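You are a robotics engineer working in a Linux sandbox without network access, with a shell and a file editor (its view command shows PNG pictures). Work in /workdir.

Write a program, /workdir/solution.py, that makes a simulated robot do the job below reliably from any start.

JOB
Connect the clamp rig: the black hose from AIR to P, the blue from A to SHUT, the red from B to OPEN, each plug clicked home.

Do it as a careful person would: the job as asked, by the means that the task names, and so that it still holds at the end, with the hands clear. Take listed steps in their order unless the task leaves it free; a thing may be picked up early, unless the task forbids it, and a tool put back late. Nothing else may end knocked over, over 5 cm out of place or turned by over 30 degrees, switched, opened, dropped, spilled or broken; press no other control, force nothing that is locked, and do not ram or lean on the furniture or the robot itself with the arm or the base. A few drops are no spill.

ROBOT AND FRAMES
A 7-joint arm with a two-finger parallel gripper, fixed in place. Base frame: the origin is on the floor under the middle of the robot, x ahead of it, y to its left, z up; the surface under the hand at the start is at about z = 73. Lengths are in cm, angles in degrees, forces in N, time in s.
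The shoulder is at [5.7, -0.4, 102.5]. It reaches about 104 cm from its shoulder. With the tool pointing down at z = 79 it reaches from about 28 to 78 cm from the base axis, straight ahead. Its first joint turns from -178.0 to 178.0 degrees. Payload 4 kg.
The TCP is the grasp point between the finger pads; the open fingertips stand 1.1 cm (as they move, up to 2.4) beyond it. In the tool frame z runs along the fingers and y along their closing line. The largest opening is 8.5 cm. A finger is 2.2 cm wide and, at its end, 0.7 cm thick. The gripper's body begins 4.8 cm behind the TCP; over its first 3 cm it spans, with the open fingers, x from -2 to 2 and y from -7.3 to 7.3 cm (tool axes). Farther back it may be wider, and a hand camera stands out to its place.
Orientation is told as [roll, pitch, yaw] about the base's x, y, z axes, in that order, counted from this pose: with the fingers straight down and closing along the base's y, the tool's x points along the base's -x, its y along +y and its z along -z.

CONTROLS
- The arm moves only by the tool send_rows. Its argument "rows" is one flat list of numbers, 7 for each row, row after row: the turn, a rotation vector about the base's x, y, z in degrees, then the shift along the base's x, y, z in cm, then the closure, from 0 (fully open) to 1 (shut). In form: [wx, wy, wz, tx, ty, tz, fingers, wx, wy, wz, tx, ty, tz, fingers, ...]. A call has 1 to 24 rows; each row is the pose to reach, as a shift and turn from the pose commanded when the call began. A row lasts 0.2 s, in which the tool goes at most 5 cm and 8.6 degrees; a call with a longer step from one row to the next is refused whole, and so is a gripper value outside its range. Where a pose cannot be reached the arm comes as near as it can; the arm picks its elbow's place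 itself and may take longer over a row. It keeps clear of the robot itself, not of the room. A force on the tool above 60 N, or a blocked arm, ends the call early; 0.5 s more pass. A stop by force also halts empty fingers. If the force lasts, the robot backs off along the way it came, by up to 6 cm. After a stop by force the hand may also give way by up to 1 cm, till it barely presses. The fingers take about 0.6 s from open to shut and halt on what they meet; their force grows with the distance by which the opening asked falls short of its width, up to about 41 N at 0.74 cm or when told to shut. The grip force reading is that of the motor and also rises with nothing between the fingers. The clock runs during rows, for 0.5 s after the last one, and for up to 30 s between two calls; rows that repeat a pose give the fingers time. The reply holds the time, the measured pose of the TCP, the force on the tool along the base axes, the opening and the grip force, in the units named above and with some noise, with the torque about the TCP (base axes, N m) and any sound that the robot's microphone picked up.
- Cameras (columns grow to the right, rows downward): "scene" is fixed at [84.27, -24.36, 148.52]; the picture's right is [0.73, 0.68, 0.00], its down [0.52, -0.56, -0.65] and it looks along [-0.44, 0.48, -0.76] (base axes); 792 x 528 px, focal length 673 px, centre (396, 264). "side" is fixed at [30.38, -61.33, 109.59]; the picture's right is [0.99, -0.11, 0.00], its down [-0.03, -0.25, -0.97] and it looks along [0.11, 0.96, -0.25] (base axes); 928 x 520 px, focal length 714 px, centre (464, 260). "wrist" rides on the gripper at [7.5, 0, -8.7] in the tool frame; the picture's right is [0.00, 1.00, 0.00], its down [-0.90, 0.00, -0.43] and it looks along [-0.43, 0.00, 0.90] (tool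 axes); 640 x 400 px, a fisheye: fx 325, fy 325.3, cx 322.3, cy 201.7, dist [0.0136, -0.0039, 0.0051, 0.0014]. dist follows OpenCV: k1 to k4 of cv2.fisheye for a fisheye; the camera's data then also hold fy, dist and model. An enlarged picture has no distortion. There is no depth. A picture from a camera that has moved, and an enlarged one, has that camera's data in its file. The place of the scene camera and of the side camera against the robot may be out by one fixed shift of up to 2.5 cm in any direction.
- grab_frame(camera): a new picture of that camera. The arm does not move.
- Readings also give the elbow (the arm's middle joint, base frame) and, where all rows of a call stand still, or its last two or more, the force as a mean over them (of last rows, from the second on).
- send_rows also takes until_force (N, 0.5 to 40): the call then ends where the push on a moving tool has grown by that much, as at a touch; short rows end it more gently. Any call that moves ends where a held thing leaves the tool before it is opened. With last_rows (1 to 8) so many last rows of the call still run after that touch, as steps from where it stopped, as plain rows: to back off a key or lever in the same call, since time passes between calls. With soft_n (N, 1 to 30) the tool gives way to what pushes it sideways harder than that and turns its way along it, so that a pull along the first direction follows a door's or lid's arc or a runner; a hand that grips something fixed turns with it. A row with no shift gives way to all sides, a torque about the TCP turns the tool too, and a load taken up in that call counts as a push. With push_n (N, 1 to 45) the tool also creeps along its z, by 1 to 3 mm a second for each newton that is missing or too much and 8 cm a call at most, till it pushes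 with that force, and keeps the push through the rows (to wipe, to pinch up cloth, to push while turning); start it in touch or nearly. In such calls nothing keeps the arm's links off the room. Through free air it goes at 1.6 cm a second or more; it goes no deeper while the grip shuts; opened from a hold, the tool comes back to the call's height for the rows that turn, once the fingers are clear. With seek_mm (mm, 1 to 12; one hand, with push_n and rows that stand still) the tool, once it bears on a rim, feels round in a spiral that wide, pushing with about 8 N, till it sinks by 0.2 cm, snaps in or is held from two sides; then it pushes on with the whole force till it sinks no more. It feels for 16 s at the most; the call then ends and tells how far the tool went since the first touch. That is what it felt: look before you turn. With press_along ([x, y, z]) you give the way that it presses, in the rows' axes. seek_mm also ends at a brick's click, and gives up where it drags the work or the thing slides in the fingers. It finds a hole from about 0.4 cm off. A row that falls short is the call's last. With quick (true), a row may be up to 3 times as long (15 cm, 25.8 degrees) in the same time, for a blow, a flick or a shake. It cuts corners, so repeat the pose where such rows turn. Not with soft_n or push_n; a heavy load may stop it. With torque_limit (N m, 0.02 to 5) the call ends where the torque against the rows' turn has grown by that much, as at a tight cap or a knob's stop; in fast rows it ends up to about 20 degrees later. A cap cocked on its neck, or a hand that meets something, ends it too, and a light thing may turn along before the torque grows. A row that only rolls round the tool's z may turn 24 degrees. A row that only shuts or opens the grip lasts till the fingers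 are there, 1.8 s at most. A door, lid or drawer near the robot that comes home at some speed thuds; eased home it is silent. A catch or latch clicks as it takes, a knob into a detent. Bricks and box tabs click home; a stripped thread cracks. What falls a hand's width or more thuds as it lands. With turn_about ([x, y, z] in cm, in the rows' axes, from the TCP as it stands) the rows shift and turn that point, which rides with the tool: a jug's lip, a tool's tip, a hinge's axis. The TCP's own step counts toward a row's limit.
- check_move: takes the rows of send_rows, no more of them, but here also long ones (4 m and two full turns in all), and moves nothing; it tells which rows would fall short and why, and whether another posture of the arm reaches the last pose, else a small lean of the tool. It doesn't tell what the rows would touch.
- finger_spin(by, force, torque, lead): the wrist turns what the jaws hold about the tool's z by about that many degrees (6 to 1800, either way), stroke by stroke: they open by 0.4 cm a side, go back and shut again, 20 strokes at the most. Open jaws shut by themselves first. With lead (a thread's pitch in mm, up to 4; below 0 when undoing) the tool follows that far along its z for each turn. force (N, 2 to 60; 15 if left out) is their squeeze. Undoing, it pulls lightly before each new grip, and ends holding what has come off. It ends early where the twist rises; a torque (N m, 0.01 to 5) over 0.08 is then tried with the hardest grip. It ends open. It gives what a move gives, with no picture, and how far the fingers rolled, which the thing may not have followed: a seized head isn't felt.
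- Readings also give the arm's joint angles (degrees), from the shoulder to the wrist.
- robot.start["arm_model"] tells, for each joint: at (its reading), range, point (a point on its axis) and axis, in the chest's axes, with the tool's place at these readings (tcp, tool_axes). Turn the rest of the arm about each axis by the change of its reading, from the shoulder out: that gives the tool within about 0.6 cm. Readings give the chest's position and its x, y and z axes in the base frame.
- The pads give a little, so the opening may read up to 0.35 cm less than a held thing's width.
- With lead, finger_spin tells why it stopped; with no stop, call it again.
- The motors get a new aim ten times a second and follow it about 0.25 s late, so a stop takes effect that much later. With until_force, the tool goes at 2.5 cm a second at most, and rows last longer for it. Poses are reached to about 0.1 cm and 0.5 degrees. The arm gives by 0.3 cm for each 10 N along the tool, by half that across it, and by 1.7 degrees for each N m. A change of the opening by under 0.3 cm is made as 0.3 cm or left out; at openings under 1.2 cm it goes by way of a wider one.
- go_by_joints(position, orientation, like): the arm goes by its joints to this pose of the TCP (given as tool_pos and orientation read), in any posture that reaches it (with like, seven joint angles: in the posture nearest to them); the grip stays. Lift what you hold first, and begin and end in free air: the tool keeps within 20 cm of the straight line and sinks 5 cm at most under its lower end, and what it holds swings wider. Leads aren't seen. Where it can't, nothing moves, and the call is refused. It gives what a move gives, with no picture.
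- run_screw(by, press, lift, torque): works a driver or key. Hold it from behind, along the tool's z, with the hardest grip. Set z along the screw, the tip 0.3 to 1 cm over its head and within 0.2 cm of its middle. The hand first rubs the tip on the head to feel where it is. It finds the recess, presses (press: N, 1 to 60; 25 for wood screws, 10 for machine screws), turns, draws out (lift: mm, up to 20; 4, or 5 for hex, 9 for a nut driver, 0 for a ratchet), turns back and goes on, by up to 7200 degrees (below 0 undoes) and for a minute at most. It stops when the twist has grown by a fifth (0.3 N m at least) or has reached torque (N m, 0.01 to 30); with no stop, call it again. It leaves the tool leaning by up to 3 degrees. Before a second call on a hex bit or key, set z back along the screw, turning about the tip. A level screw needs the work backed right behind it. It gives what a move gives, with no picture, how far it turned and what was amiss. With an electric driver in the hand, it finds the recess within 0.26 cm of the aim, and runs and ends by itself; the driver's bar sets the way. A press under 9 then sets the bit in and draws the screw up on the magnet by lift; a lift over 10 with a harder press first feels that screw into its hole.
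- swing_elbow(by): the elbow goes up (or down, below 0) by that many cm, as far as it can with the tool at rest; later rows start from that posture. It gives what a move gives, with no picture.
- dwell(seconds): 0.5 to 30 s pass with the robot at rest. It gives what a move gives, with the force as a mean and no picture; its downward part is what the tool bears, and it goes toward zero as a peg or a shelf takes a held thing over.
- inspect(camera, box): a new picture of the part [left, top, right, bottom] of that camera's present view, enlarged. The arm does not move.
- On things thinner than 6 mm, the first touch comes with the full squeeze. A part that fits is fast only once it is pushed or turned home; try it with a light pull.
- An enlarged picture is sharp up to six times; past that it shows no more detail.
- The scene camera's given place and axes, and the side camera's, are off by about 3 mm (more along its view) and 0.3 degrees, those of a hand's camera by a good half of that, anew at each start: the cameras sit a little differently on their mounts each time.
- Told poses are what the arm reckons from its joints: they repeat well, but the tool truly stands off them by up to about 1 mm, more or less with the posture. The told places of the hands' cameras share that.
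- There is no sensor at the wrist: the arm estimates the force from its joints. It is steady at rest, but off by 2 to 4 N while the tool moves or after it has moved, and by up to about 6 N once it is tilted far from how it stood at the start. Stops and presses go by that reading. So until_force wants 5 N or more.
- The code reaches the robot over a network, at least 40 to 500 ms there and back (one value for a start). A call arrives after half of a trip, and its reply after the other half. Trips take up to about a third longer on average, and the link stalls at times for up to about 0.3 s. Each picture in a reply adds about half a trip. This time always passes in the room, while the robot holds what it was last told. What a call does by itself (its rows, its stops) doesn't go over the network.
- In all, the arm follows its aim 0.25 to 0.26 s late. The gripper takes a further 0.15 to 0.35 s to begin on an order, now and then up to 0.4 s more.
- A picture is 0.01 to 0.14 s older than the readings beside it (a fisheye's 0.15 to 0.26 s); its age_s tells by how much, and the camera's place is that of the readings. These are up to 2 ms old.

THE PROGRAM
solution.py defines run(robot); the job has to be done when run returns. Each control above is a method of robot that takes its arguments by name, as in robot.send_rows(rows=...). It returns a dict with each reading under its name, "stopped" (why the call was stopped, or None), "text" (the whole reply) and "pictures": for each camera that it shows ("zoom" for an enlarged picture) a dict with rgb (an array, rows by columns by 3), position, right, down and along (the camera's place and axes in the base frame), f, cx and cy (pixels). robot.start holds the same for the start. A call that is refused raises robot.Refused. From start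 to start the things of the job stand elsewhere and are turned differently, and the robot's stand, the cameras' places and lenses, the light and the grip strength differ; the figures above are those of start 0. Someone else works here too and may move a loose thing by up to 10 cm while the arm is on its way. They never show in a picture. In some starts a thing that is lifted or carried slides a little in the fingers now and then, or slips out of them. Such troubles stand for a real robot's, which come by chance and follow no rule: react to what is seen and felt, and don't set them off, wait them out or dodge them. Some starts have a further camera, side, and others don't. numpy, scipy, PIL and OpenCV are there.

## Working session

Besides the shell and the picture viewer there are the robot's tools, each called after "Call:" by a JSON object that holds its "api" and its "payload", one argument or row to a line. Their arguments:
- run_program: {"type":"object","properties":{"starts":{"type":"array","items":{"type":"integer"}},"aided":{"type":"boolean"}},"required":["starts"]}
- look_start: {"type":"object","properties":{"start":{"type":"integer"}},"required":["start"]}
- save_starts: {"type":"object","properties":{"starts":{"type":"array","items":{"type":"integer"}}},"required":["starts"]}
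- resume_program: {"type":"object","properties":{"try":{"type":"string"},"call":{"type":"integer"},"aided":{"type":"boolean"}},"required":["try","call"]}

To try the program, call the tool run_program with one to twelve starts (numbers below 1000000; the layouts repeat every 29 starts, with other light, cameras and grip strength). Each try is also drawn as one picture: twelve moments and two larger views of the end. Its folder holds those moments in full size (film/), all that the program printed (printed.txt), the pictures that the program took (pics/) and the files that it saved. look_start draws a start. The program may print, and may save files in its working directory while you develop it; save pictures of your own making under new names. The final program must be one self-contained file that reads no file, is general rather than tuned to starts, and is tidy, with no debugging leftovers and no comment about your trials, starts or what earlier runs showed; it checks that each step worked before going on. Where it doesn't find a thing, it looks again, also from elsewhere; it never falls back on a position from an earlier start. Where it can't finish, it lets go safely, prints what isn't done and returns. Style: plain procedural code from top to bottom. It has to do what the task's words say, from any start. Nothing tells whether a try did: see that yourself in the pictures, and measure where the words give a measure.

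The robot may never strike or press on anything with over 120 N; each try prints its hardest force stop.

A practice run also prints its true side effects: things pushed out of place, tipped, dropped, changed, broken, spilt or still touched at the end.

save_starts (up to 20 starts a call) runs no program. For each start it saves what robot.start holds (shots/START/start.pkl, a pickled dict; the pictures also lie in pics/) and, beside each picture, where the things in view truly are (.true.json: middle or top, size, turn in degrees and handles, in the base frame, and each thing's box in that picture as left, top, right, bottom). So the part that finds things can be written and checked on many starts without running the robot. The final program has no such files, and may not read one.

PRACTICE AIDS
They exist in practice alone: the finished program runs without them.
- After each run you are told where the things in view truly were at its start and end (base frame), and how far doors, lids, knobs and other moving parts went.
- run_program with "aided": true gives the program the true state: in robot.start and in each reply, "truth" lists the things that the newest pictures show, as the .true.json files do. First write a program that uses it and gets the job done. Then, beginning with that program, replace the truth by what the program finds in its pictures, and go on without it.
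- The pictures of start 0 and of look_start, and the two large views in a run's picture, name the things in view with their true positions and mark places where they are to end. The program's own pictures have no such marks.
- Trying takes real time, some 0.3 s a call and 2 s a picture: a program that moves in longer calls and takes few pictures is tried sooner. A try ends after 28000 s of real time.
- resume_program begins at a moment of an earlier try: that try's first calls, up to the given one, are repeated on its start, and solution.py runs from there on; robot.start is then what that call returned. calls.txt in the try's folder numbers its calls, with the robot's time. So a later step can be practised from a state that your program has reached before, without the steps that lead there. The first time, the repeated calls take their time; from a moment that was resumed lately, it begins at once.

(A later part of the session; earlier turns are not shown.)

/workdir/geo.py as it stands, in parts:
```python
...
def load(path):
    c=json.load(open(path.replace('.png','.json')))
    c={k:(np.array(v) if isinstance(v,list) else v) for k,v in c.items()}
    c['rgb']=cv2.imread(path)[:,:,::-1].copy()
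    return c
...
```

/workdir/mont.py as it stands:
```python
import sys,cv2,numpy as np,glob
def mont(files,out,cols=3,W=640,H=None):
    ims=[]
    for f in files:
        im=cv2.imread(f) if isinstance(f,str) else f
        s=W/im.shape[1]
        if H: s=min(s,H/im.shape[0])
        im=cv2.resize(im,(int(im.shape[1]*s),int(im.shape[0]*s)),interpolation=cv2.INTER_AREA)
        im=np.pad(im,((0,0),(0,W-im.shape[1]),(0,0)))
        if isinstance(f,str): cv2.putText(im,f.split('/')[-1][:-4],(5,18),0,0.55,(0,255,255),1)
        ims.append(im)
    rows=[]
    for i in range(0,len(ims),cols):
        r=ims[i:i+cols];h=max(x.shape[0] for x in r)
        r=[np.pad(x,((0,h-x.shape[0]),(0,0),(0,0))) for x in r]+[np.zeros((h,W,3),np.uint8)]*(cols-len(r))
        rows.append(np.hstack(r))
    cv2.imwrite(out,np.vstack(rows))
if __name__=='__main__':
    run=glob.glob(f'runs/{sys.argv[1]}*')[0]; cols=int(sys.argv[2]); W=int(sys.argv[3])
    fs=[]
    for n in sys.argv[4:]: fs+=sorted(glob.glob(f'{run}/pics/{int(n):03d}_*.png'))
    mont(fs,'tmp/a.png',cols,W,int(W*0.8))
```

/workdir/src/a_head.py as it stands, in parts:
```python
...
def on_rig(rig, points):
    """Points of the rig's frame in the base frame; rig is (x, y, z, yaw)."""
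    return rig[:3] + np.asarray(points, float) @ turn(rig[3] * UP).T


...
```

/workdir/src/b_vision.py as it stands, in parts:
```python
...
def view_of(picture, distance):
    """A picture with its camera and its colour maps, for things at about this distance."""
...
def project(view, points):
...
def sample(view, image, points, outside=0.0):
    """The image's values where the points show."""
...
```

```bash
cd /workdir; ls; ls src; wc -l src/*; cat src/a_head.py
```

```text
body.py
dev.py
geo.py
lib0.py
lib1.py
mont.py
pics
runs
shots
solution.py
src
start0
summary.txt
t1.py
t10.py
t2.py
t3.py
t4.py
t5.py
t6.py
t7.py
t8.py
t9.py
tmp
a_head.py
b_vision.py
c_plan.py
  109 src/a_head.py
  258 src/b_vision.py
  221 src/c_plan.py
  588 total
"""Connect the clamp rig: black hose AIR-P, blue hose A-SHUT, red hose B-OPEN.

Lengths are in cm, angles in degrees.  A pose is (position, 3x3 axes).  A plug is
(centre of its body, unit axis towards its tip).
"""
import cv2
import numpy as np
from scipy import ndimage
from scipy.spatial.transform import Rotation

HOSES = [("black", "AIR", "P"), ("blue", "A", "SHUT"), ("red", "B", "OPEN")]
TABLE_Z = 73.0
UP = np.array([0.0, 0.0, 1.0])
TOOL_DOWN = np.diag([-1.0, 1.0, -1.0])

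# The rig in its own frame, whose origin lies on the table under the middle of the plate.
SOCKETS = {"AIR": (-9.97, -0.8, 6.0), "P": (-2.65, -5.1, 6.0), "A": (2.15, -5.1, 6.0),
           "SHUT": (-3.85, 5.15, 6.6), "B": (6.95, -5.1, 6.0), "OPEN": (5.15, 5.1, 6.6)}
PLATE = (13.5, 9.5, 1.0)
BLOCKS = [(-4.9, 9.15, -6.85, -3.35, 4.5), (9.2, 11.7, -6.7, -3.7, 4.2), (11.7, 14.0, -6.4, -4.0, 4.0),
          (-12.2, -7.7, -2.6, 8.0, 4.5), (-11.9, -7.9, 3.2, 7.2, 7.3), (-5.25, 6.55, 3.2, 7.1, 5.2),
          (6.6, 10.0, 3.6, 6.6, 4.3), (11.3, 13.3, 3.1, 6.8, 4.6)]

# Turned parts, along their axes.  Faces: (place, radius, radius of what stands out of it, way it faces).
# Rings: (place, radius).  Sides: (from, to, radius).
PLUG_FACES = [(2.5, 0.17, 0.0, 1), (1.3, 0.62, 0.29, 1), (-1.3, 0.59, 0.45, -1), (-2.0, 0.35, 0.3, -1)]
PLUG_RINGS = [(2.36, 0.29), (1.99, 0.29), (1.76, 0.29), (-1.2, 0.68), (-1.91, 0.45)]
PLUG_SIDES = [(2.0, 2.36, 0.29), (1.4, 1.76, 0.29), (-1.91, -1.3, 0.45)]
BODY_SIDE = (-1.2, 1.24, 0.68)
SOCKET_FACES = [(0.0, 0.36, 0.0, 1), (0.0, 0.425, 0.0, 1), (-0.04, 0.73, 0.0, 1)]
SOCKET_RINGS = [(0.0, 0.36), (0.0, 0.425), (-0.04, 0.73)]
SOCKET_SIDES = [(-0.8, -0.07, 0.75)]
PLUG_TIP, PLUG_FRONT, PLUG_FERRULE, PLUG_REAR = 2.5, 1.3, -1.7, -2.0
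SURE = 1.9
DEBUG = False
HOSE_LENGTH = 32.0

# The arm, and the hand as boxes (x, |y|, z ranges in the tool's frame); the fingers' y counts from their pads.
SHOULDER = np.array([6.0, 0.0, 102.5])
UPPER_ARM, FOREARM, WRIST_TO_TCP = 42.07, 31.4, 30.95
FINGER_BOXES = [(-1.1, 1.1, 0, 0.8, 1.5, 2.43), (-1.1, 1.1, 0, 1.3, -1.4, 1.5),
                (-1.4, 1.4, 0, 3.0, -3.4, -1.4), (-2.0, 2.0, 0, 4.2, -5.0, -3.4)]
BODY_BOXES = [(-2.0, 2.0, 0, 6.6, -10.4, -5.0), (-3.75, 3.75, 0, 3.75, -31.0, -10.4),
              (-5.4, -3.1, 0, 1.7, -12.3, -8.3), (3.75, 9.8, 0, 2.2, -12.4, -8.5),
              (3.3, 7.7, 0, 4.3, -16.5, -14.2)]
PAD_CORNER = np.array([-1.1, 0.0, 2.43])
GAP = 2.7
HIGH_Z, CARRY_Z = TABLE_Z + 28, TABLE_Z + 38


# ---------------------------------------------------------------- geometry

def unit(v):
    return v / (np.linalg.norm(v, axis=-1, keepdims=True) + 1e-12)


def dot(a, b):
    return np.sum(a * b, axis=-1, keepdims=True)


def turn(vector):
    return Rotation.from_rotvec(vector, degrees=True).as_matrix()


def heading(angle):
    angle = np.radians(angle)
    return np.stack([np.cos(angle), np.sin(angle), np.zeros_like(angle)], -1)


def bearing(v):
    return np.degrees(np.arctan2(v[..., 1], v[..., 0]))


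def wrap(angle):
    return (angle + 180) % 360 - 180


def angle_between(a, b):
    return np.degrees(np.arccos(np.clip(dot(unit(a), unit(b))[..., 0], -1, 1)))


def across(axis):
    """Two unit vectors at right angles to the axis and to each other."""
    first = unit(np.cross(axis, UP if abs(axis[2]) < 0.8 else [1.0, 0, 0]))
    return first, np.cross(axis, first)


def ramp(x, low, high):
    return np.clip((x - low) / (high - low), 0, 1)


def on_rig(rig, points):
    """Points of the rig's frame in the base frame; rig is (x, y, z, yaw)."""
    return rig[:3] + np.asarray(points, float) @ turn(rig[3] * UP).T


def maximise(score, spread, rounds=10, count=200):
    """Cross-entropy search round zero.  score rates rows of parameters."""
    rng = np.random.default_rng(0)
    best, mean, shape = np.zeros(len(spread)), np.zeros(len(spread)), np.diag(np.square(spread))
    for _ in range(rounds):
        tries = np.vstack([best, mean, rng.multivariate_normal(mean, shape, count)])
        marks = score(tries)
        elite = tries[np.argsort(-marks)[:count // 8]]
        best, steps = elite[0], elite - mean
        mean, shape = elite.mean(0), 0.2 * shape + 0.8 * steps.T @ steps / len(elite)
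    return best, marks.max()
```

```bash
cd /workdir; cat src/b_vision.py
```

```text
# ---------------------------------------------------------------- pictures

def view_of(picture, distance):
    """A picture with its camera and its colour maps, for things at about this distance."""
    u, _, vt = np.linalg.svd(np.array([picture[k] for k in ("right", "down", "along")], float))
    scale = picture["f"] / distance
    view = {"eye": np.array(picture["position"], float), "axes": u @ vt, "scale": scale,
            "focal": np.array([picture["f"], picture.get("fy", picture["f"])]),
            "centre": np.array([picture["cx"], picture["cy"]]),
            "dist": picture["dist"] if picture.get("model") == "fisheye" else None}
    rgb = picture["rgb"].astype(np.float32)
    log = np.log(blur(rgb, 0.7) + 8)
    r, g, b = cv2.split(log)
    red = ramp(r - g, 0.45, 0.8) * ramp(g - b, 0.75, 0.5)
    blue = ramp(b - r, 0.3, 0.7) * ramp(b - g, 0.0, 0.12)
    brass = ramp(g - b, 0.22, 0.5) * ramp(r - g, -0.05, 0.08) * (1 - red)
    light = log.max(2)
    green = ramp(g - (r + b) / 2, 0.04, 0.14)
    black = ramp(np.float32(np.percentile(light[::4, ::4], 65)) - light, 0.1, 1.2) ** 0.8
    black *= (1 - 0.8 * green) * (1 - red) * (1 - blue) * (1 - brass)
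    view.update(red=red, blue=blue, black=black, brass=brass, rgb=rgb)
    return view


def blur(image, sigma):
    return cv2.GaussianBlur(image, (0, 0), max(sigma, 0.3))


def project(view, points):
    q = (points - view["eye"]) @ view["axes"].T
    if view["dist"] is None:
        gain = 1 / np.maximum(q[..., 2], 1e-3)
    else:
        radius = np.hypot(q[..., 0], q[..., 1]) + 1e-9
        theta = np.arctan2(radius, q[..., 2])
        gain = theta * np.polyval([*view["dist"][::-1], 1], theta ** 2) / radius
    return view["centre"] + view["focal"] * q[..., :2] * gain[..., None]


def sample(view, image, points, outside=0.0):
    """The image's values where the points show."""
    pixels = project(view, points).astype(np.float32).reshape(-1, 2)
    count = len(pixels)
    pixels = np.vstack([pixels, np.zeros((-count % 1024, 2), np.float32)]).reshape(-1, 1024, 2)
    values = cv2.remap(image, pixels.clip(-9, 9999), None, cv2.INTER_LINEAR, borderValue=(outside,) * 3)
    return values.reshape(-1, *image.shape[2:])[:count].reshape(*points.shape[:-1], *image.shape[2:])


def facing(view, centres, axes):
    """For turned parts: their frames, as rows (axis, towards the camera, sideways)."""
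    sight = view["eye"] - centres
    near = unit(sight - dot(sight, axes) * axes)
    return np.stack([axes, near, np.cross(axes, near)], -2)


def edge_model(faces, rings, sides, spacing):
    """The edges of a turned part as rows of (place, near, near if seen from beyond, side, on a circle)."""
    rows = []
    for place, radius, inner, way in faces + [(*ring, ring[1], 1) for ring in rings]:
        count = int(3 * radius / spacing) + 2
        for side in radius * np.sin(np.radians(np.linspace(-68, 68, count))):
            rim = np.sqrt(radius ** 2 - side ** 2)
            in_sight = np.sqrt(inner ** 2 - side ** 2) if abs(side) < inner else -rim
            rows.append((place, *(rim, in_sight)[::way], side, 1))
    for start, end, radius in sides:
        for place in np.arange(start + spacing / 2, end, spacing):
            rows += [(place, 0, 0, radius, 0), (place, 0, 0, -radius, 0)]
    return np.array(rows, float)


PLUG_EDGES = edge_model(PLUG_FACES, PLUG_RINGS, PLUG_SIDES + [BODY_SIDE], 0.2)
HELD_EDGES = edge_model(PLUG_FACES, PLUG_RINGS, PLUG_SIDES, 0.1)
SOCKET_EDGES = edge_model(SOCKET_FACES, SOCKET_RINGS, SOCKET_SIDES, 0.2)


def edge_points(view, model, centres, axes):
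    """The points and tangents of a turned part's edges, for each of its poses."""
    place, near, near_beyond, side, circle = model.T
    near = np.where(dot(view["eye"] - centres, axes) > place, near_beyond, near)
    frames = facing(view, centres, axes)
    points = np.stack(np.broadcast_arrays(place, near, side), -1) @ frames
    tangents = np.stack(np.broadcast_arrays(1 - circle, -side * circle, near * circle), -1) @ frames
    return centres[..., None, :] + points, tangents


def edge_score(view, model, centres, axes, gap):
    """Mean contrast across the edges of a turned part, for each of its poses."""
    if gap not in view:
        view[gap] = blur(view["rgb"], 0.7 * gap * view["scale"])
    points, tangents = edge_points(view, model, centres, axes)
    normals = gap * unit(np.cross(tangents, points - view["eye"]))
    step = sample(view, view[gap], points + normals, np.nan) - sample(view, view[gap], points - normals, np.nan)
    contrast = np.nan_to_num(np.linalg.norm(step, axis=-1))
    return 0.4 * np.log1p(contrast / 20).mean(-1)


def plug_template():
    """Rows of (along, near, side, weight of the hose's colour, weight of brass)."""
    patches = [((-1.1, -0.4, 0.4, 1.1), (-0.45, 0, 0.45), 0.7, 1.0, 0.0),
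               ((-1.0, 0.0, 1.0), (-1.0, 1.0), 0.0, -0.7, 0.0),
               ((-1.55, -1.8), (-0.25, 0, 0.25), 0.45, -0.3, 0.7),
               ((-1.75,), (-0.85, 0.85), 0.0, -0.2, -0.3),
               ((-2.4, -3.0), (0,), 0.3, 0.3, -0.2),
               ((-2.7,), (-0.75, 0.75), 0.0, -0.2, 0.0),
               ((1.9, 2.3), (0,), 0.3, -0.3, 0.0)]
    return np.array([(place, np.sqrt(max(radius ** 2 - side ** 2, 0)), side,
                      colour / len(places) / len(sides), brass / len(places) / len(sides))
                     for places, sides, radius, colour, brass in patches
                     for place in places for side in sides])


PLUG_TEMPLATE = plug_template()


def colour_score(views, colour, centres, axes):
    """How much the colours look like a plug (0 to 2), for each pose."""
    total = 0
    for view in views:
        if (colour, "pair") not in view:
            view[colour, "pair"] = blur(np.dstack([view[colour], view["brass"]]), 0.08 * view["scale"])
        spots = centres[..., None, :] + PLUG_TEMPLATE[:, :3] @ facing(view, centres, axes)
        total = total + np.sum(sample(view, view[colour, "pair"], spots) * PLUG_TEMPLATE[:, 3:], (-1, -2))
    return total / len(views)


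def plug_score(views, colour, centres, axes):
    """How much colours and edges together look like a plug, for each pose."""
    edges = np.mean([edge_score(view, PLUG_EDGES, centres, axes, 0.05) for view in views], 0)
    return colour_score(views, colour, centres, axes) + 6 * edges


def fit_plug(views, colour, plug):
    """The pose near this one that fits best, first by colours and then by edges too, and its score."""
    for score, shift, tilt in ((colour_score, 0.25, 0.12), (plug_score, 0.1, 0.05)):
        first, second = across(plug[1])

        def poses(x):
            return plug[0] + x[..., :3], unit(plug[1] + x[..., 3:4] * first + x[..., 4:5] * second)

        best, mark = maximise(lambda x: score(views, colour, *poses(x)), [shift] * 3 + [tilt] * 2, 9, 160)
        plug = poses(best)
    return plug, mark


def find_plugs(views, colour, middle, reach, floor):
    """The plugs of this colour that the views agree on within reach of middle, best first."""
    steps = np.arange(-reach, reach + 0.1, 0.4)
    grid = np.stack(np.meshgrid(middle[0] + steps, middle[1] + steps,
                                floor + np.arange(0.6, 12, 0.4), indexing="ij"), -1)
    votes = 0
    for view in views:
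        size = 2 * int(1.5 * view["scale"]) + 1
        beside = cv2.dilate(blur(view[colour], 0.4 * view["scale"]), np.ones((size, size), np.uint8))
        ferrules = blur(view["brass"], 0.3 * view["scale"]) - 0.8 * blur(view["brass"], 0.8 * view["scale"])
        votes = votes + sample(view, np.sqrt((ferrules * beside).clip(0, 0.25)), grid)
    votes = ndimage.gaussian_filter(votes, 0.5)
    peaks = (votes == ndimage.maximum_filter(votes, 3)) & (votes > 0)
    order = np.arange(300)
    rise = 0.45 - 1.45 * (order + 0.5) / len(order)
    axes = heading(137.5 * order) * np.sqrt(1 - rise ** 2)[:, None] + rise[:, None] * UP
    guesses = []
    for ferrule in grid[peaks][np.argsort(-votes[peaks])[:60]]:
        centres = ferrule - PLUG_FERRULE * axes
        marks = colour_score(views, colour, centres, axes) - 2 * ramp(centres[:, 2], floor + 0.3, floor - 0.5)
        guesses.append((marks.max(), centres[marks.argmax()], axes[marks.argmax()]))
    fits = [fit_plug(views, colour, guess[1:]) for guess in sorted(guesses, key=lambda g: -g[0])[:6]]
    plugs = []
    for plug, mark in sorted(fits, key=lambda fit: -fit[1]):
        if DEBUG: print('      cand', desc(plug), round(mark, 2), round(float(colour_score(views, colour, *plug)), 2))
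        if mark > SURE and all(axis_gap(plug, other) > 1.0 for other in plugs):
            plugs.append(plug)
    return plugs[:2]


def axis_gap(plug, other):
    """The least distance between the axes of two plugs."""
    places = np.linspace(PLUG_REAR, PLUG_FRONT, 9)[:, None]
    return np.linalg.norm((plug[0] + places * plug[1])[:, None] - (other[0] + places * other[1]), axis=-1).min()


def socket_spots(view):
    """A map that is high on brass patches of a socket's size."""
    if "spots" not in view:
        view["spots"] = blur(view["brass"], 0.5 * view["scale"]) - blur(view["brass"], 1.6 * view["scale"])
    return view["spots"]


def rig_score(views, rigs):
    """How well all six sockets fall on brass, for each row of rig poses."""
    tops = rig_sockets(rigs) - 0.5 * UP
    found = np.mean([sample(view, socket_spots(view), tops) for view in views], 0)
    return np.sqrt(found.clip(0, 1)).mean(-1)


def rig_sockets(rigs):
    axes = Rotation.from_euler("z", rigs[:, 3:], degrees=True).as_matrix()
    return rigs[:, None, :3] + np.array(list(SOCKETS.values())) @ axes.transpose(0, 2, 1)


def search_rig(views, middle, reach):
    """The rig's rough pose within reach of middle, from the pattern of its sockets, and its score."""
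    steps = np.arange(-reach - 12, reach + 12, 0.4)
    grid = np.stack(np.meshgrid(middle[0] + steps, middle[1] + steps, [TABLE_Z + 5.7], indexing="ij"), -1)[:, :, 0]
    found = np.mean([sample(view, socket_spots(view), grid) for view in views], 0)
    found = np.sqrt(blur(found, 1.0).clip(0, 0.3))
    guesses = []
    for yaw in range(0, 360, 3):
        cells = np.rint(on_rig(np.array([0, 0, 0, yaw]), list(SOCKETS.values()))[:, :2] / 0.4).astype(int)
        total = sum(np.roll(found, -cell, (0, 1)) for cell in cells)
        place = grid.reshape(-1, 3)[total.argmax()]
        guesses.append((total.max(), np.array([place[0], place[1], TABLE_Z, yaw])))
    rig = max(guesses, key=lambda guess: guess[0])[1]
    shift, mark = maximise(lambda x: rig_score(views, rig + x), [0.3, 0.3, 0.3, 2.0])
    return rig + shift, mark


def fit_rig(views, rig):
    """The rig's pose near this one that fits the edges of its sockets best."""
    for gap, spread in ((0.12, 0.2), (0.04, 0.05)):
        def score(x):
            tops = rig_sockets(rig + x)
            return sum(edge_score(view, SOCKET_EDGES, tops, UP + 0 * tops, gap).mean(-1) for view in views)

        rig = rig + maximise(score, [spread, spread, spread, 5 * spread], 7, 120)[0]
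    return rig


def fit_held(view, colour, expected):
    """The plug between the pads and its score; expected and the answer are in the tool's frame."""
    position, axes = view["tool"]
    rear = expected[0] - PLUG_FRONT * expected[1]
    sight = unit(rear - (view["eye"] - position) @ axes)
    shifts = np.array([np.cross([0, 1.0, 0], sight), sight, [0, 1.0, 0]])
    pitch = np.arctan2(expected[1][0], expected[1][2])

    def poses(x):
        """Rows of (across the view, along the view, sideways, pitch, swing) about the body's rear face."""
        angles = pitch + np.radians(x[..., 3])
        axis = unit(np.stack([np.sin(angles), np.radians(x[..., 4]), np.cos(angles)], -1))
        return rear * [1, 0, 1] + x[..., :3] @ shifts + PLUG_FRONT * axis, axis

    def score(x, gap):
        centre, axis = poses(x)
        plug = position + centre @ axes.T, axis @ axes.T
        return colour_score([view], colour, *plug) + 12 * edge_score(view, HELD_EDGES, *plug, gap)

    fits = []
    for tilt in (0, -10, 10, -22, 22, -38, 38):
        grid = np.meshgrid(np.arange(-2, 2, 0.06), np.arange(-1.6, 1.7, 0.4), [-0.12, 0, 0.12], [tilt], [0])
        tries = np.stack(grid, -1).reshape(-1, 5)
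        start = tries[np.argmax(score(tries, 0.06) - 0.2 * np.linalg.norm(tries[:, :2], axis=1))]
        shift, mark = maximise(lambda x: score(start + x, 0.04), [0.04, 0.2, 0.06, 4, 1.5], 7, 120)
        fits.append((mark, start + shift))
    start = max(fits, key=lambda fit: fit[0])[1]
    shift, mark = maximise(lambda x: score(start + x, 0.022), [0.02, 0.08, 0.02, 3, 0.6], 14, 200)
    return poses(start + shift), mark
```

```bash
cd /workdir; cat src/c_plan.py; cat dev.py; cat t10.py; cat lib1.py
```

```text
# ---------------------------------------------------------------- planning

def twist(axes):
    """The yaw that the tool would have if it were tilted to point straight down."""
    x, z = axes[..., 0], axes[..., 2]
    upright = x - (z - UP) * x[..., 2:] / (z[..., 2:] - 1)
    return bearing(-upright)


def upright_tool(yaw):
    forward = -heading(yaw)
    return np.stack([forward, np.cross(-UP, forward), -UP + 0 * forward], -1)


def within_reach(position, nearest, farthest):
    """The position, drawn in or out to this range of distances from the arm's first axis."""
    out = (position - SHOULDER) * [1, 1, 0]
    radius = np.linalg.norm(out, axis=-1, keepdims=True)
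    return position + unit(out) * (radius.clip(nearest, farthest) - radius)


def blend(pose, other, part):
    """The poses that lie this part of the way from one to the other."""
    change = Rotation.from_matrix(other[1] @ np.swapaxes(pose[1], -1, -2)).as_rotvec(degrees=True)
    return pose[0] + part * (other[0] - pose[0]), turn(part * change) @ pose[1]


def holding(plug, side, hold):
    """The tool's pose when it has the plug as in hold and leans off the plug's axis towards side."""
    def frame(axis, towards):
        towards = unit(towards - dot(towards, axis) * axis)
        return np.stack(np.broadcast_arrays(axis, towards, np.cross(axis, towards)), -1)

    axes = frame(plug[1], side) @ np.swapaxes(frame(hold[1], np.cross([0, 1.0, 0], hold[1])), -1, -2)
    return plug[0] - (axes @ hold[0][..., None])[..., 0], axes


def pad_hold(pitch, depth):
    """A plug in the tool's frame, at this pitch to the fingers and so deep inside the pads' corner."""
    sin, cos = np.sin(np.radians(pitch)), np.cos(np.radians(pitch))
    axis, side = np.array([sin, 0, cos]), np.array([cos, 0, -sin])
    return PAD_CORNER + depth * side + (depth * sin / cos - min(0.6, depth / sin / cos / 2)) * axis, axis


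def seated_plug(rig, socket):
    return on_rig(rig, SOCKETS[socket]) + PLUG_FRONT * UP, -UP


def way_in(pose, side):
    """The poses by which the empty hand comes down to this one: high and upright, near, there."""
    near = pose[0] + 6.5 * unit(side + UP), pose[1]
    high = within_reach((near[0] + 4 * side) * [1, 1, 0] + HIGH_Z * UP, 30, 58)
    return [(high, upright_tool(twist(pose[1]))), near, pose]


def along(poses):
    """The poses with others in between."""
    return [blend(a, b, part) for a, b in zip(poses, poses[1:]) for part in (0, 0.35, 0.7)] + poses[-1:]


def reach_cost(pose):
    """0 where the arm takes the pose with ease, and 20 or more where it cannot."""
    line = pose[0] - WRIST_TO_TCP * pose[1][..., 2] - SHOULDER
    span = np.linalg.norm(line, axis=-1, keepdims=True)
    line = unit(line)
    foot = (UPPER_ARM ** 2 - FOREARM ** 2 + span ** 2) / (2 * span)
    radius = np.sqrt(np.maximum(UPPER_ARM ** 2 - foot ** 2, 0))
    rise = unit(UP - dot(UP, line) * line)
    bend = 180
    for swivel in (-40, -20, 0, 20, 40):
        out = np.cos(np.radians(swivel)) * rise + np.sin(np.radians(swivel)) * np.cross(line, rise)
        forearm = (span - foot) * line - radius * out
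        bend = np.minimum(bend, angle_between(forearm, pose[1][..., 2]) + 0.15 * abs(swivel))
    span = span[..., 0]
    return (ramp(span, 67, 72) + 20 * ramp(span, 72, 73) + 2 * ramp(span, 33, 26) + 20 * ramp(span, 26, 25)
            + 1.5 * ramp(bend, 105, 116) + 20 * ramp(bend, 116, 122))


def arch(plug, other):
    """Points on the hose between two plugs."""
    t = np.linspace(0, 1, 40)[:, None]
    a, b = plug[0] + PLUG_REAR * plug[1], other[0] + PLUG_REAR * other[1]
    spread = 2.5 * unit((b - a) * [1, 1, 0])
    for pull in np.arange(4, 30):
        c, d = a - pull * plug[1] - spread, b - pull * other[1] + spread
        points = (1 - t) ** 3 * a + 3 * t * (1 - t) ** 2 * c + 3 * t ** 2 * (1 - t) * d + t ** 3 * b
        if np.linalg.norm(np.diff(points, axis=0), axis=1).sum() > HOSE_LENGTH:
            break
    return points


def balls(points, radius):
    return np.column_stack([points, np.full(len(points), radius)])


def plug_balls(plug):
    return balls(plug[0] + np.array([-1.6, -0.8, 0, 0.8])[:, None] * plug[1], 0.72)


def block_tops():
    """Points on the tops of the rig's blocks, in its frame."""
    return np.array([(x, y, top) for x0, x1, y0, y1, top in BLOCKS
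                     for x in np.linspace(x0, x1, int(x1 - x0) + 2) for y in np.linspace(y0, y1, int(y1 - y0) + 2)])


def obstacles(rig, seated, socket=None):
    """Balls (x, y, z, radius) for what is hard, less the given socket, and for the hoses that are in place."""
    hard = [balls(on_rig(rig, block_tops()), 0.0)]
    hard += [balls(on_rig(rig, [top]) - 0.7 * UP, 0.9) for name, top in SOCKETS.items() if name != socket]
    hard += [plug_balls(seated_plug(rig, name)) for name in seated if name != socket]
    soft = [np.zeros((1, 4))]
    soft += [balls(arch(seated_plug(rig, a), seated_plug(rig, b)), 0.3) for _, a, b in HOSES if {a, b} <= seated]
    return np.vstack(hard), np.vstack(soft)


def hand_boxes(width):
    fingers = np.array(FINGER_BOXES) + np.array([0, 0, 1, 1, 0, 0]) * width / 2
    return np.vstack([fingers, BODY_BOXES]).reshape(-1, 3, 2).astype(np.float32)


def clearance(pose, width, things):
    """The least distance from the hand to the balls."""
    points = ((things[:, :3] - pose[0][..., None, :]) @ pose[1]).astype(np.float32)
    points[..., 1] = abs(points[..., 1])
    least = np.inf
    for box in hand_boxes(width):
        outside = np.maximum(np.maximum(box[:, 0] - points, points - box[:, 1]), 0)
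        least = np.minimum(least, np.einsum("...i,...i", outside, outside))
    return np.min(np.sqrt(least) - things[:, 3], -1)


def floor_under(rig, points):
    """The height of the table, or of the rig's plate, under the points."""
    local = (points - rig[:3]) @ turn(rig[3] * UP)
    return rig[2] + PLATE[2] * np.all(abs(local[..., :2]) < np.array(PLATE[:2]) + 0.3, -1)


def path_cost(rig, poses, width, hard, soft):
    """How hard the poses are to reach, and how near they bring the hand to things."""
    corners = np.array([(x, sign * y, z) for xs, ys, zs in hand_boxes(width)
                        for x in xs for y in ys for z in zs for sign in (-1, 1)])
    worst = 0
    for pose in poses:
        points = pose[0][..., None, :] + corners @ np.swapaxes(pose[1], -1, -2)
        height = points[..., 2] - floor_under(rig, points)
        tips, rest = height[..., :32].min(-1), height[..., 32:].min(-1)
        gap = np.minimum(clearance(pose, width, hard), rest - 0.4)
        worst = np.maximum(worst, np.stack([
            reach_cost(pose), 20 * ramp(tips, 0.05, -0.3), 2.5 * ramp(gap, 1.3, 0.3) + 20 * ramp(gap, 0.3, -0.2),
            4 * ramp(clearance(pose, width, soft), 1.0, -0.3)]))
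    return worst.sum(0)


def insertion_cost(rig, seated, socket, hold, leans, heights):
    """The cost of pushing a plug, held so, into the socket with the hand leaning towards these bearings."""
    hard, soft = obstacles(rig, seated, socket)
    for _, a, b in HOSES:
        if socket in (a, b) and len({a, b} & seated - {socket}):
            ends = seated_plug(rig, a), seated_plug(rig, b)
            soft = np.vstack([soft, balls(arch(*ends), 0.0)])
    side = heading(leans)
    pose = holding(seated_plug(rig, socket), side, hold)
    above = [(pose[0] + height * UP, pose[1]) for height in heights]
    return path_cost(rig, along(way_in(pose, side))[1:] + above, GAP, hard, soft)


def landing_cost(rig, seated, socket, leans, bends):
    """The cost of where the hose's free end comes down while its first plug goes in."""
    spots = on_rig(rig, SOCKETS[socket]) + 6.7 * heading(leans + bends) - 2 * heading(leans)
    things = np.vstack(obstacles(rig, seated))[:, :2]
    gap = np.linalg.norm(spots[..., None, :2] - things, axis=-1).min(-1)
    return 3 * ramp(gap, 2.8, 0.8)


def footprint_cost(views, pose):
    """How much hose the pictures show where the fingertips would come down."""
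    spots = np.array([(x, sign * (GAP / 2 + y), 2.3) for x in (-1.0, -0.5) for y in (-0.1, 0.4, 0.8) for sign in (-1, 1)])
    points = pose[0][..., None, :] + spots @ np.swapaxes(pose[1], -1, -2)
    seen = [sample(view, view["red"] + view["blue"] + ramp(view["black"], 0.5, 0.9), points) for view in views]
    return 10 * np.min(seen, 0).mean(-1)


def grasp_options(rig, seated, socket, partner, plugs, views):
    """Ways to take one of the free plugs and push it into the socket, the best first."""
    leans = np.arange(0, 360, 10.0)
    tethered = partner in seated
    chord = bearing(on_rig(rig, SOCKETS[partner]) - on_rig(rig, SOCKETS[socket]))
    holds = [(pad_hold(pitch, depth), abs(pitch - 40) / 20 + 2 * (0.8 - depth))
             for pitch in (33, 39, 45, 51, 57, 63) for depth in (0.5, 0.8)]
    heights = [3, 8] if tethered or not seated else [8, 18, CARRY_Z - TABLE_Z - 8]
    pushes = [insertion_cost(rig, seated, socket, hold, leans, heights) for hold, _ in holds]
    options = []
    for plug in plugs:
        others = [seated_plug(rig, partner)] if tethered else [other for other in plugs if other is not plug]
        hard, soft = obstacles(rig, seated)
        hard = np.vstack([hard] + [plug_balls(other) for other in others])
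        if tethered:
            soft = np.vstack([soft, balls(arch(plug, others[0]), 0.0)])
        level, tilted = across(plug[1])
        rolls = np.radians(leans)[:, None]
        sides = np.cos(rolls) * level + np.sin(rolls) * tilted
        sides = sides[sides[:, 2] > -0.5]
        plan = np.zeros((len(sides), len(leans)))
        for other in others:
            apart = other[0] - plug[0]
            bends = np.degrees(np.arctan2(np.cross(sides, plug[1]) @ apart, sides @ apart))[:, None]
            plan += (abs(wrap(leans + bends - chord)) / 70) ** 2
            if not tethered:
                plan += landing_cost(rig, seated, socket, leans, bends)
        for (hold, liking), push in zip(holds, pushes):
            pose = holding(plug, sides, hold)
            take = path_cost(rig, along(way_in(pose, sides)), GAP, hard, soft) + liking
            if plug[1][2] > -0.5:
                take += footprint_cost(views, pose) + 2 * (1 - sides[:, 2])
            costs = take[:, None] + push + plan
            for k in np.argsort(costs, axis=None)[:12]:
                i, j = np.unravel_index(k, costs.shape)
                options.append({"cost": costs[i, j], "plug": plug, "side": sides[i], "hold": hold, "lean": leans[j]})
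    return sorted(options, key=lambda option: option["cost"])


import numpy as np,cv2,json,glob,os,sys,time,pickle
from mont import mont
np.set_printoptions(suppress=True,linewidth=160)
src=''.join(open(f).read() for f in sorted(glob.glob('/workdir/src/[a-y]_*.py')))
exec(compile(src,'src','exec'))
import geo
def pic(run,n):
    f=glob.glob(f'/workdir/runs/{run}*/pics/{n:03d}_*.png')[0]; return geo.load(f)
def overlay(p,items,crop=None,up=1):
    v=view_of(p,30); im=cv2.cvtColor(p['rgb'],cv2.COLOR_RGB2BGR)
    im=cv2.resize(im,None,fx=up,fy=up,interpolation=cv2.INTER_CUBIC); allp=[]
    for model,c,a in items:
        uv=(project(v,edge_points(v,model,c,a)[0])+0.5)*up-0.5; allp.append(uv)
        for q in uv: cv2.circle(im,tuple(np.clip(np.rint(q*4),-9999,99999).astype(int).tolist()),4,(0,255,0),-1,cv2.LINE_AA,2)
    if crop and allp:
        m=np.vstack(allp); m=((m.min(0)+m.max(0))/2).astype(int); im=cv2.getRectSubPix(im,(crop,crop),(float(m[0]),float(m[1])))
    return im
def desc(pl):
    c,a=pl; return f"{(c+0.25*a).round(2)} yaw {wrap(bearing(a)-90):.1f} tilt {angle_between(a,-UP):.1f}"
_s0=pickle.load(open('/workdir/shots/0/start.pkl','rb'))
_R0=Rotation.from_euler('xyz',_s0['orientation'],degrees=True).as_matrix()@TOOL_DOWN
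_v0=view_of(_s0['pictures']['wrist'],30); MOUNT=(_R0.T@(_v0['eye']-_s0['tool_pos']),_v0['axes']@_R0)
def tview(p,d=13.5):
    v=view_of(p,d); R=v['axes'].T@MOUNT[1]; v['tool']=(v['eye']-R@MOUNT[0],R); return v
from dev import *
import dev
L=pickle.load(open('tmp/layouts.pkl','rb'))
dev.footprint_cost=lambda v,p:0
def show(o,rig,plugs):
    h=o['hold']; return f"{o['cost']:.1f} p{[i for i,q in enumerate(plugs) if q is o['plug']][0]} a{np.degrees(np.arctan2(h[1][0],h[1][2])):.0f} L{wrap(o['lean']-rig[3]):.0f}"
t=time.time()
for s in range(29):
    rig,pl=L[s]; rig[2]=73; seated=set(); out=[]
    for col,a,b in HOSES:
        ps=pl[col]; o=grasp_options(rig,seated,a,b,ps,[])[0]; txt=show(o,rig,ps)+f" r{angle_between(o['side'],UP):.0f}"; seated.add(a)
        other=[q for q in ps if q is not o['plug']][0]; ap=other[0]-o['plug'][0]
        bend=np.degrees(np.arctan2(np.cross(o['side'],o['plug'][1])@ap,o['side']@ap))
        U=heading(o['lean']+bend); spot=on_rig(rig,SOCKETS[a])+6.0*U-2*heading(o['lean']); spot[2]=floor_under(rig,spot)+2.45
        q=[(spot,unit(-UP-0.24*U))]; o2=grasp_options(rig,seated,b,a,q,[])[0]; seated.add(b)
        out.append(txt+' > '+show(o2,rig,q)+f" g{wrap(bearing(o2['side'])-rig[3]):.0f}")
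    print(s,' | '.join(out))
print(time.time()-t)
import numpy as np, cv2, pickle
from scipy.spatial.transform import Rotation as Rot
R0 = np.diag([-1.0, 1.0, -1.0]); UP=np.array([0,0,1.0])
def pose_of(r):
    return np.array(r['tool_pos'],float), Rot.from_euler('xyz', r['orientation'], degrees=True).as_matrix() @ R0
def rotv(v): return Rot.from_rotvec(np.array(v,float), degrees=True).as_matrix()
def hd(a): return np.array([np.cos(np.radians(a)),np.sin(np.radians(a)),0])
S={}
def brief(r):
    return f"t={r['time_s']} p={r['tool_pos']} o={r['orientation']} F={r['force']} w={r['width']} q={r['joint angles']} stop={r['stopped']} {r.get('heard','')} {'SHORT' if 'out of reach' in r['text'] else ''}"
def go(ways,g=None,step=4.0,astep=7.5,hold=1,**kw):
    robot=S['r']; S['g']=S['g'] if g is None else g
    p,R=pose_of(S['last']); path=[(p,R)]
    for q,Q in ways:
        w=Rot.from_matrix(Q@R.T).as_rotvec(degrees=True)
        n=max(1,int(np.ceil(max(np.linalg.norm(q-p)/step,np.linalg.norm(w)/astep))))
        path+=[(p+(q-p)*i/n,rotv(w*i/n)@R) for i in range(1,n+1)]
        p,R=q,Q
    path+=[path[-1]]*hold
    for k in range(0,len(path)-1,20):
        p,R=path[k]
        rows=[float(x) for q,Q in path[k+1:k+21] for x in [*Rot.from_matrix(Q@R.T).as_rotvec(degrees=True),*(q-p),S['g']]]
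        r=S['last']=robot.send_rows(rows=rows,**kw)
        if r['stopped'] or 'out of reach' in r['text']: print('!!',r['text']); break
    return r
def twist(R):
    z=R[:,2]; ax=np.cross(z,-UP); n=np.linalg.norm(ax)
    V=(Rot.from_rotvec(ax/n*np.arctan2(n,-z[2])).as_matrix() if n>1e-6 else np.eye(3))@R
    return np.degrees(np.arctan2(V[1,1],V[0,1]))-90
def flat(y): return rotv([0,0,y])@R0
def unwrap(p,R):
    az=np.degrees(np.arctan2(p[1],p[0]-6)); return az-((az-twist(R))%360)
def via(p1,R1,z):
    p0,Q0=pose_of(S['last']); a=unwrap(p0,Q0); b=unwrap(p1,R1)
    A=np.array([p0[0],p0[1],z]);B=np.array([p1[0],p1[1],z]); n=int(abs(b-a)/60)+1
    return [(A+(B-A)*i/n,flat(a+(b-a)*i/n)) for i in range(n+1)]+[(B,R1)]
def frame(d,u,al):
    a=np.radians(al); z=np.cos(a)*d-np.sin(a)*u; x=np.sin(a)*d+np.cos(a)*u
    return np.stack([x,np.cross(z,x),z],1)
```

```bash
cd /workdir; head -c 1500 summary.txt; echo; ls runs; cat body.py | head -80
```

```text
0 [45.78, 4.52, 105.37] [0.0, 0.0, 0.0] chest [-0.01, -0.01, 102.48] scene [ 84.27 -24.36 148.52] (528, 792, 3) 673.2 wrist 325.0 (400, 640, 3) ['scene', 'wrist', 'side']
      black plug [49.9, 23.2, 73.9] [1.4, 1.4, 4.5] -83.0 98 [72.6, 75.1]
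      black plug [49.4, 18.9, 73.7] [1.4, 1.4, 4.5] -95.0 90 [72.7, 74.7]
      blue plug [40.3, 25.8, 73.9] [1.4, 1.4, 4.5] 102.0 98 [72.6, 75.1]
      blue plug [40.2, 29.9, 73.7] [1.4, 1.4, 4.5] 92.0 90 [72.7, 74.7]
      red plug [38.8, 33.4, 73.9] [1.4, 1.4, 4.5] 122.0 98 [72.6, 75.1]
      red plug [37.4, 37.5, 73.7] [1.4, 1.4, 4.5] 110.0 90 [72.7, 74.7]
      clamp rig [51.2, -1.5, 76.6] [27.0, 19.0, 7.3] -106.0 0 [73.0, 80.3]
1 [33.88, 40.65, 100.36] [0.1, 0.0, 0.0] chest [-0.01, -0.01, 102.47] scene [109.62  19.34 137.09] (528, 792, 3) 667.5 wrist 325.0 (400, 640, 3) ['scene', 'wrist', 'side']
      black plug [43.8, 41.2, 73.9] [1.4, 1.4, 4.5] -8.0 98 [72.6, 75.1]
      black plug [47.9, 39.6, 73.7] [1.4, 1.4, 4.5] -20.0 90 [72.7, 74.7]
      blue plug [35.2, 36.0, 73.9] [1.4, 1.4, 4.5] 149.0 98 [72.6, 75.1]
      blue plug [32.1, 39.0, 73.7] [1.4, 1.4, 4.5] 137.0 90 [72.7, 74.7]
      red plug [29.8, 41.6, 73.9] [1.4, 1.4, 4.5] 156.0 98 [72.6, 75.1]
      red plug [26.4, 44.2, 73.7] [1.4, 1.4, 4.5] 144.0 90 [72.7, 74.7]
      clamp rig [63.4, 17.7, 76.6] [27.0, 19.0, 7.3] -68.0 0 [73.0, 80.3]
2 [40.48, -32.93, 101.56] [0.1, 0.0, -0.1] chest [0.0, -0.0, 102.51] scene [-44.53 -76.91 120.56] (528, 792, 3) 725.3 wrist 325.0 (400
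003_start0
004_start0
005_start0
006_start0
007_start0
008_start0
009_start0
010_start0
011_start0
def run(robot):
    S.update(r=robot,last=robot.start,g=1.0)
    def tr(tag):
        r=robot.inspect(camera='wrist',box=[252,190,392,330])
        t=[t for t in r['truth'] if 'black plug' in t['name'] and t['centre'][2]>78][0]
        print('   ',tag,t['centre'],t.get('yaw'),t.get('tilt')); return t
    p0,R=pose_of(robot.start)
    tip=np.array([53.25,8.28,80.07])
    L=hd(94); v=hd(184)
    for ax,a in ((v,3),(v,6),(v,-6),(L,6),(L,10),(v,12),(v,-12)):
        Q=rotv(ax*a); p=tip+Q@(p0-tip)
        r=go([(p,Q@R)],hold=2)
        r=S['last']=robot.send_rows(rows=[x for i in range(1,8) for x in [0,0,0,0,0,-0.35*i,1]])
        out=[]
        for k in range(8):
            r=S['last']=robot.send_rows(rows=[0,0,0,0,0,-0.25,1])
            out.append((round(p[2]-r['tool_pos'][2],2),r['force'][2],r.get('heard','')))
            if r.get('heard') or r['force'][2]>42: break
        print(ax.round(1),a,out,r['force'],r['torque'],r['orientation']); tr('in')
        r=S['last']=robot.send_rows(rows=[x for i in range(1,13) for x in [0,0,0,0,0,0.4*i,1]])
        r=go([(p0,R)],hold=2); t=tr('after')
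        if t['tilt']>6: break
```

View /workdir/start0/pics/000_scene.png

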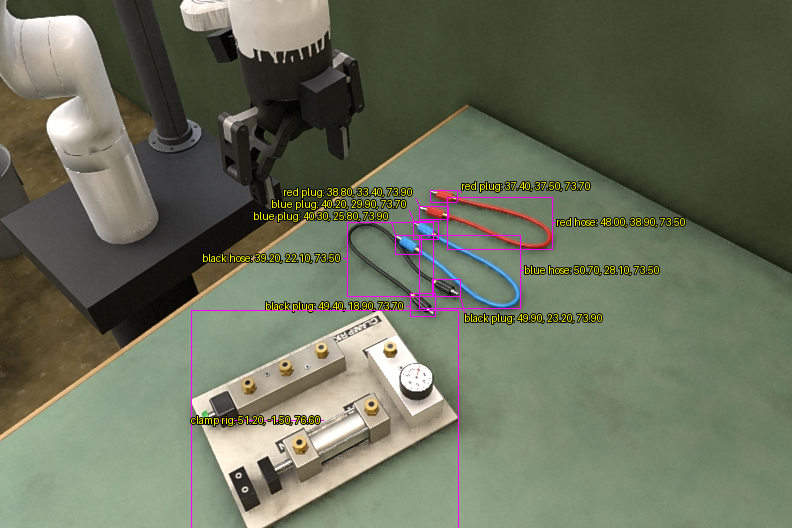

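View /workdir/start0/pics/000_wrist.png

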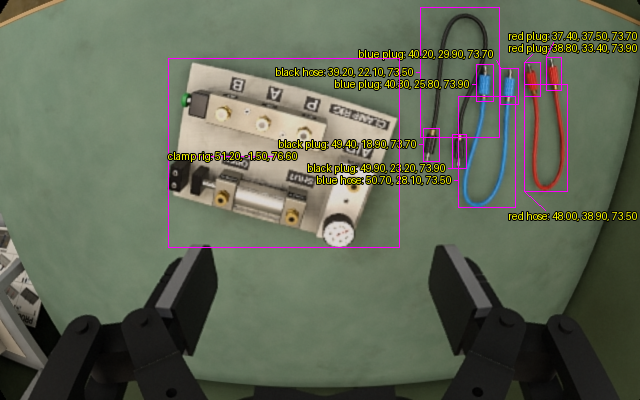

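```bash
cd /workdir; cat > t11.py <<'E'
from dev import *
L=pickle.load(open('tmp/layouts.pkl','rb'))
ims=[]
for s in range(29):
    st=pickle.load(open(f'shots/{s}/start.pkl','rb')); rig=L[s][0].copy(); rig[2]=73
    xs,ys=np.meshgrid(np.arange(14,-14,-0.1),np.arange(-10,10,0.1))
    P=on_rig(rig,np.stack([xs,ys,1+0*xs],-1))
    best=None
    for cam in ('wrist','scene'):
        v=view_of(st['pictures'][cam],30); uv=project(v,P); h,w=v['rgb'].shape[:2]
        ins=((uv[...,0]>0)&(uv[...,0]<w)&(uv[...,1]>0)&(uv[...,1]<(h if cam=='scene' else 260))).mean()
        if best is None or ins>best[0]+0.05: best=(ins,sample(v,v['rgb'],P))
    ims.append(cv2.cvtColor(best[1].astype(np.uint8),cv2.COLOR_RGB2BGR))
ims.append(ims[0]*0)
cv2.imwrite('tmp/a.png',np.vstack([np.hstack(ims[i:i+6]) for i in range(0,30,6)]))
E
python3 t11.py
```

```text
(no output)
```

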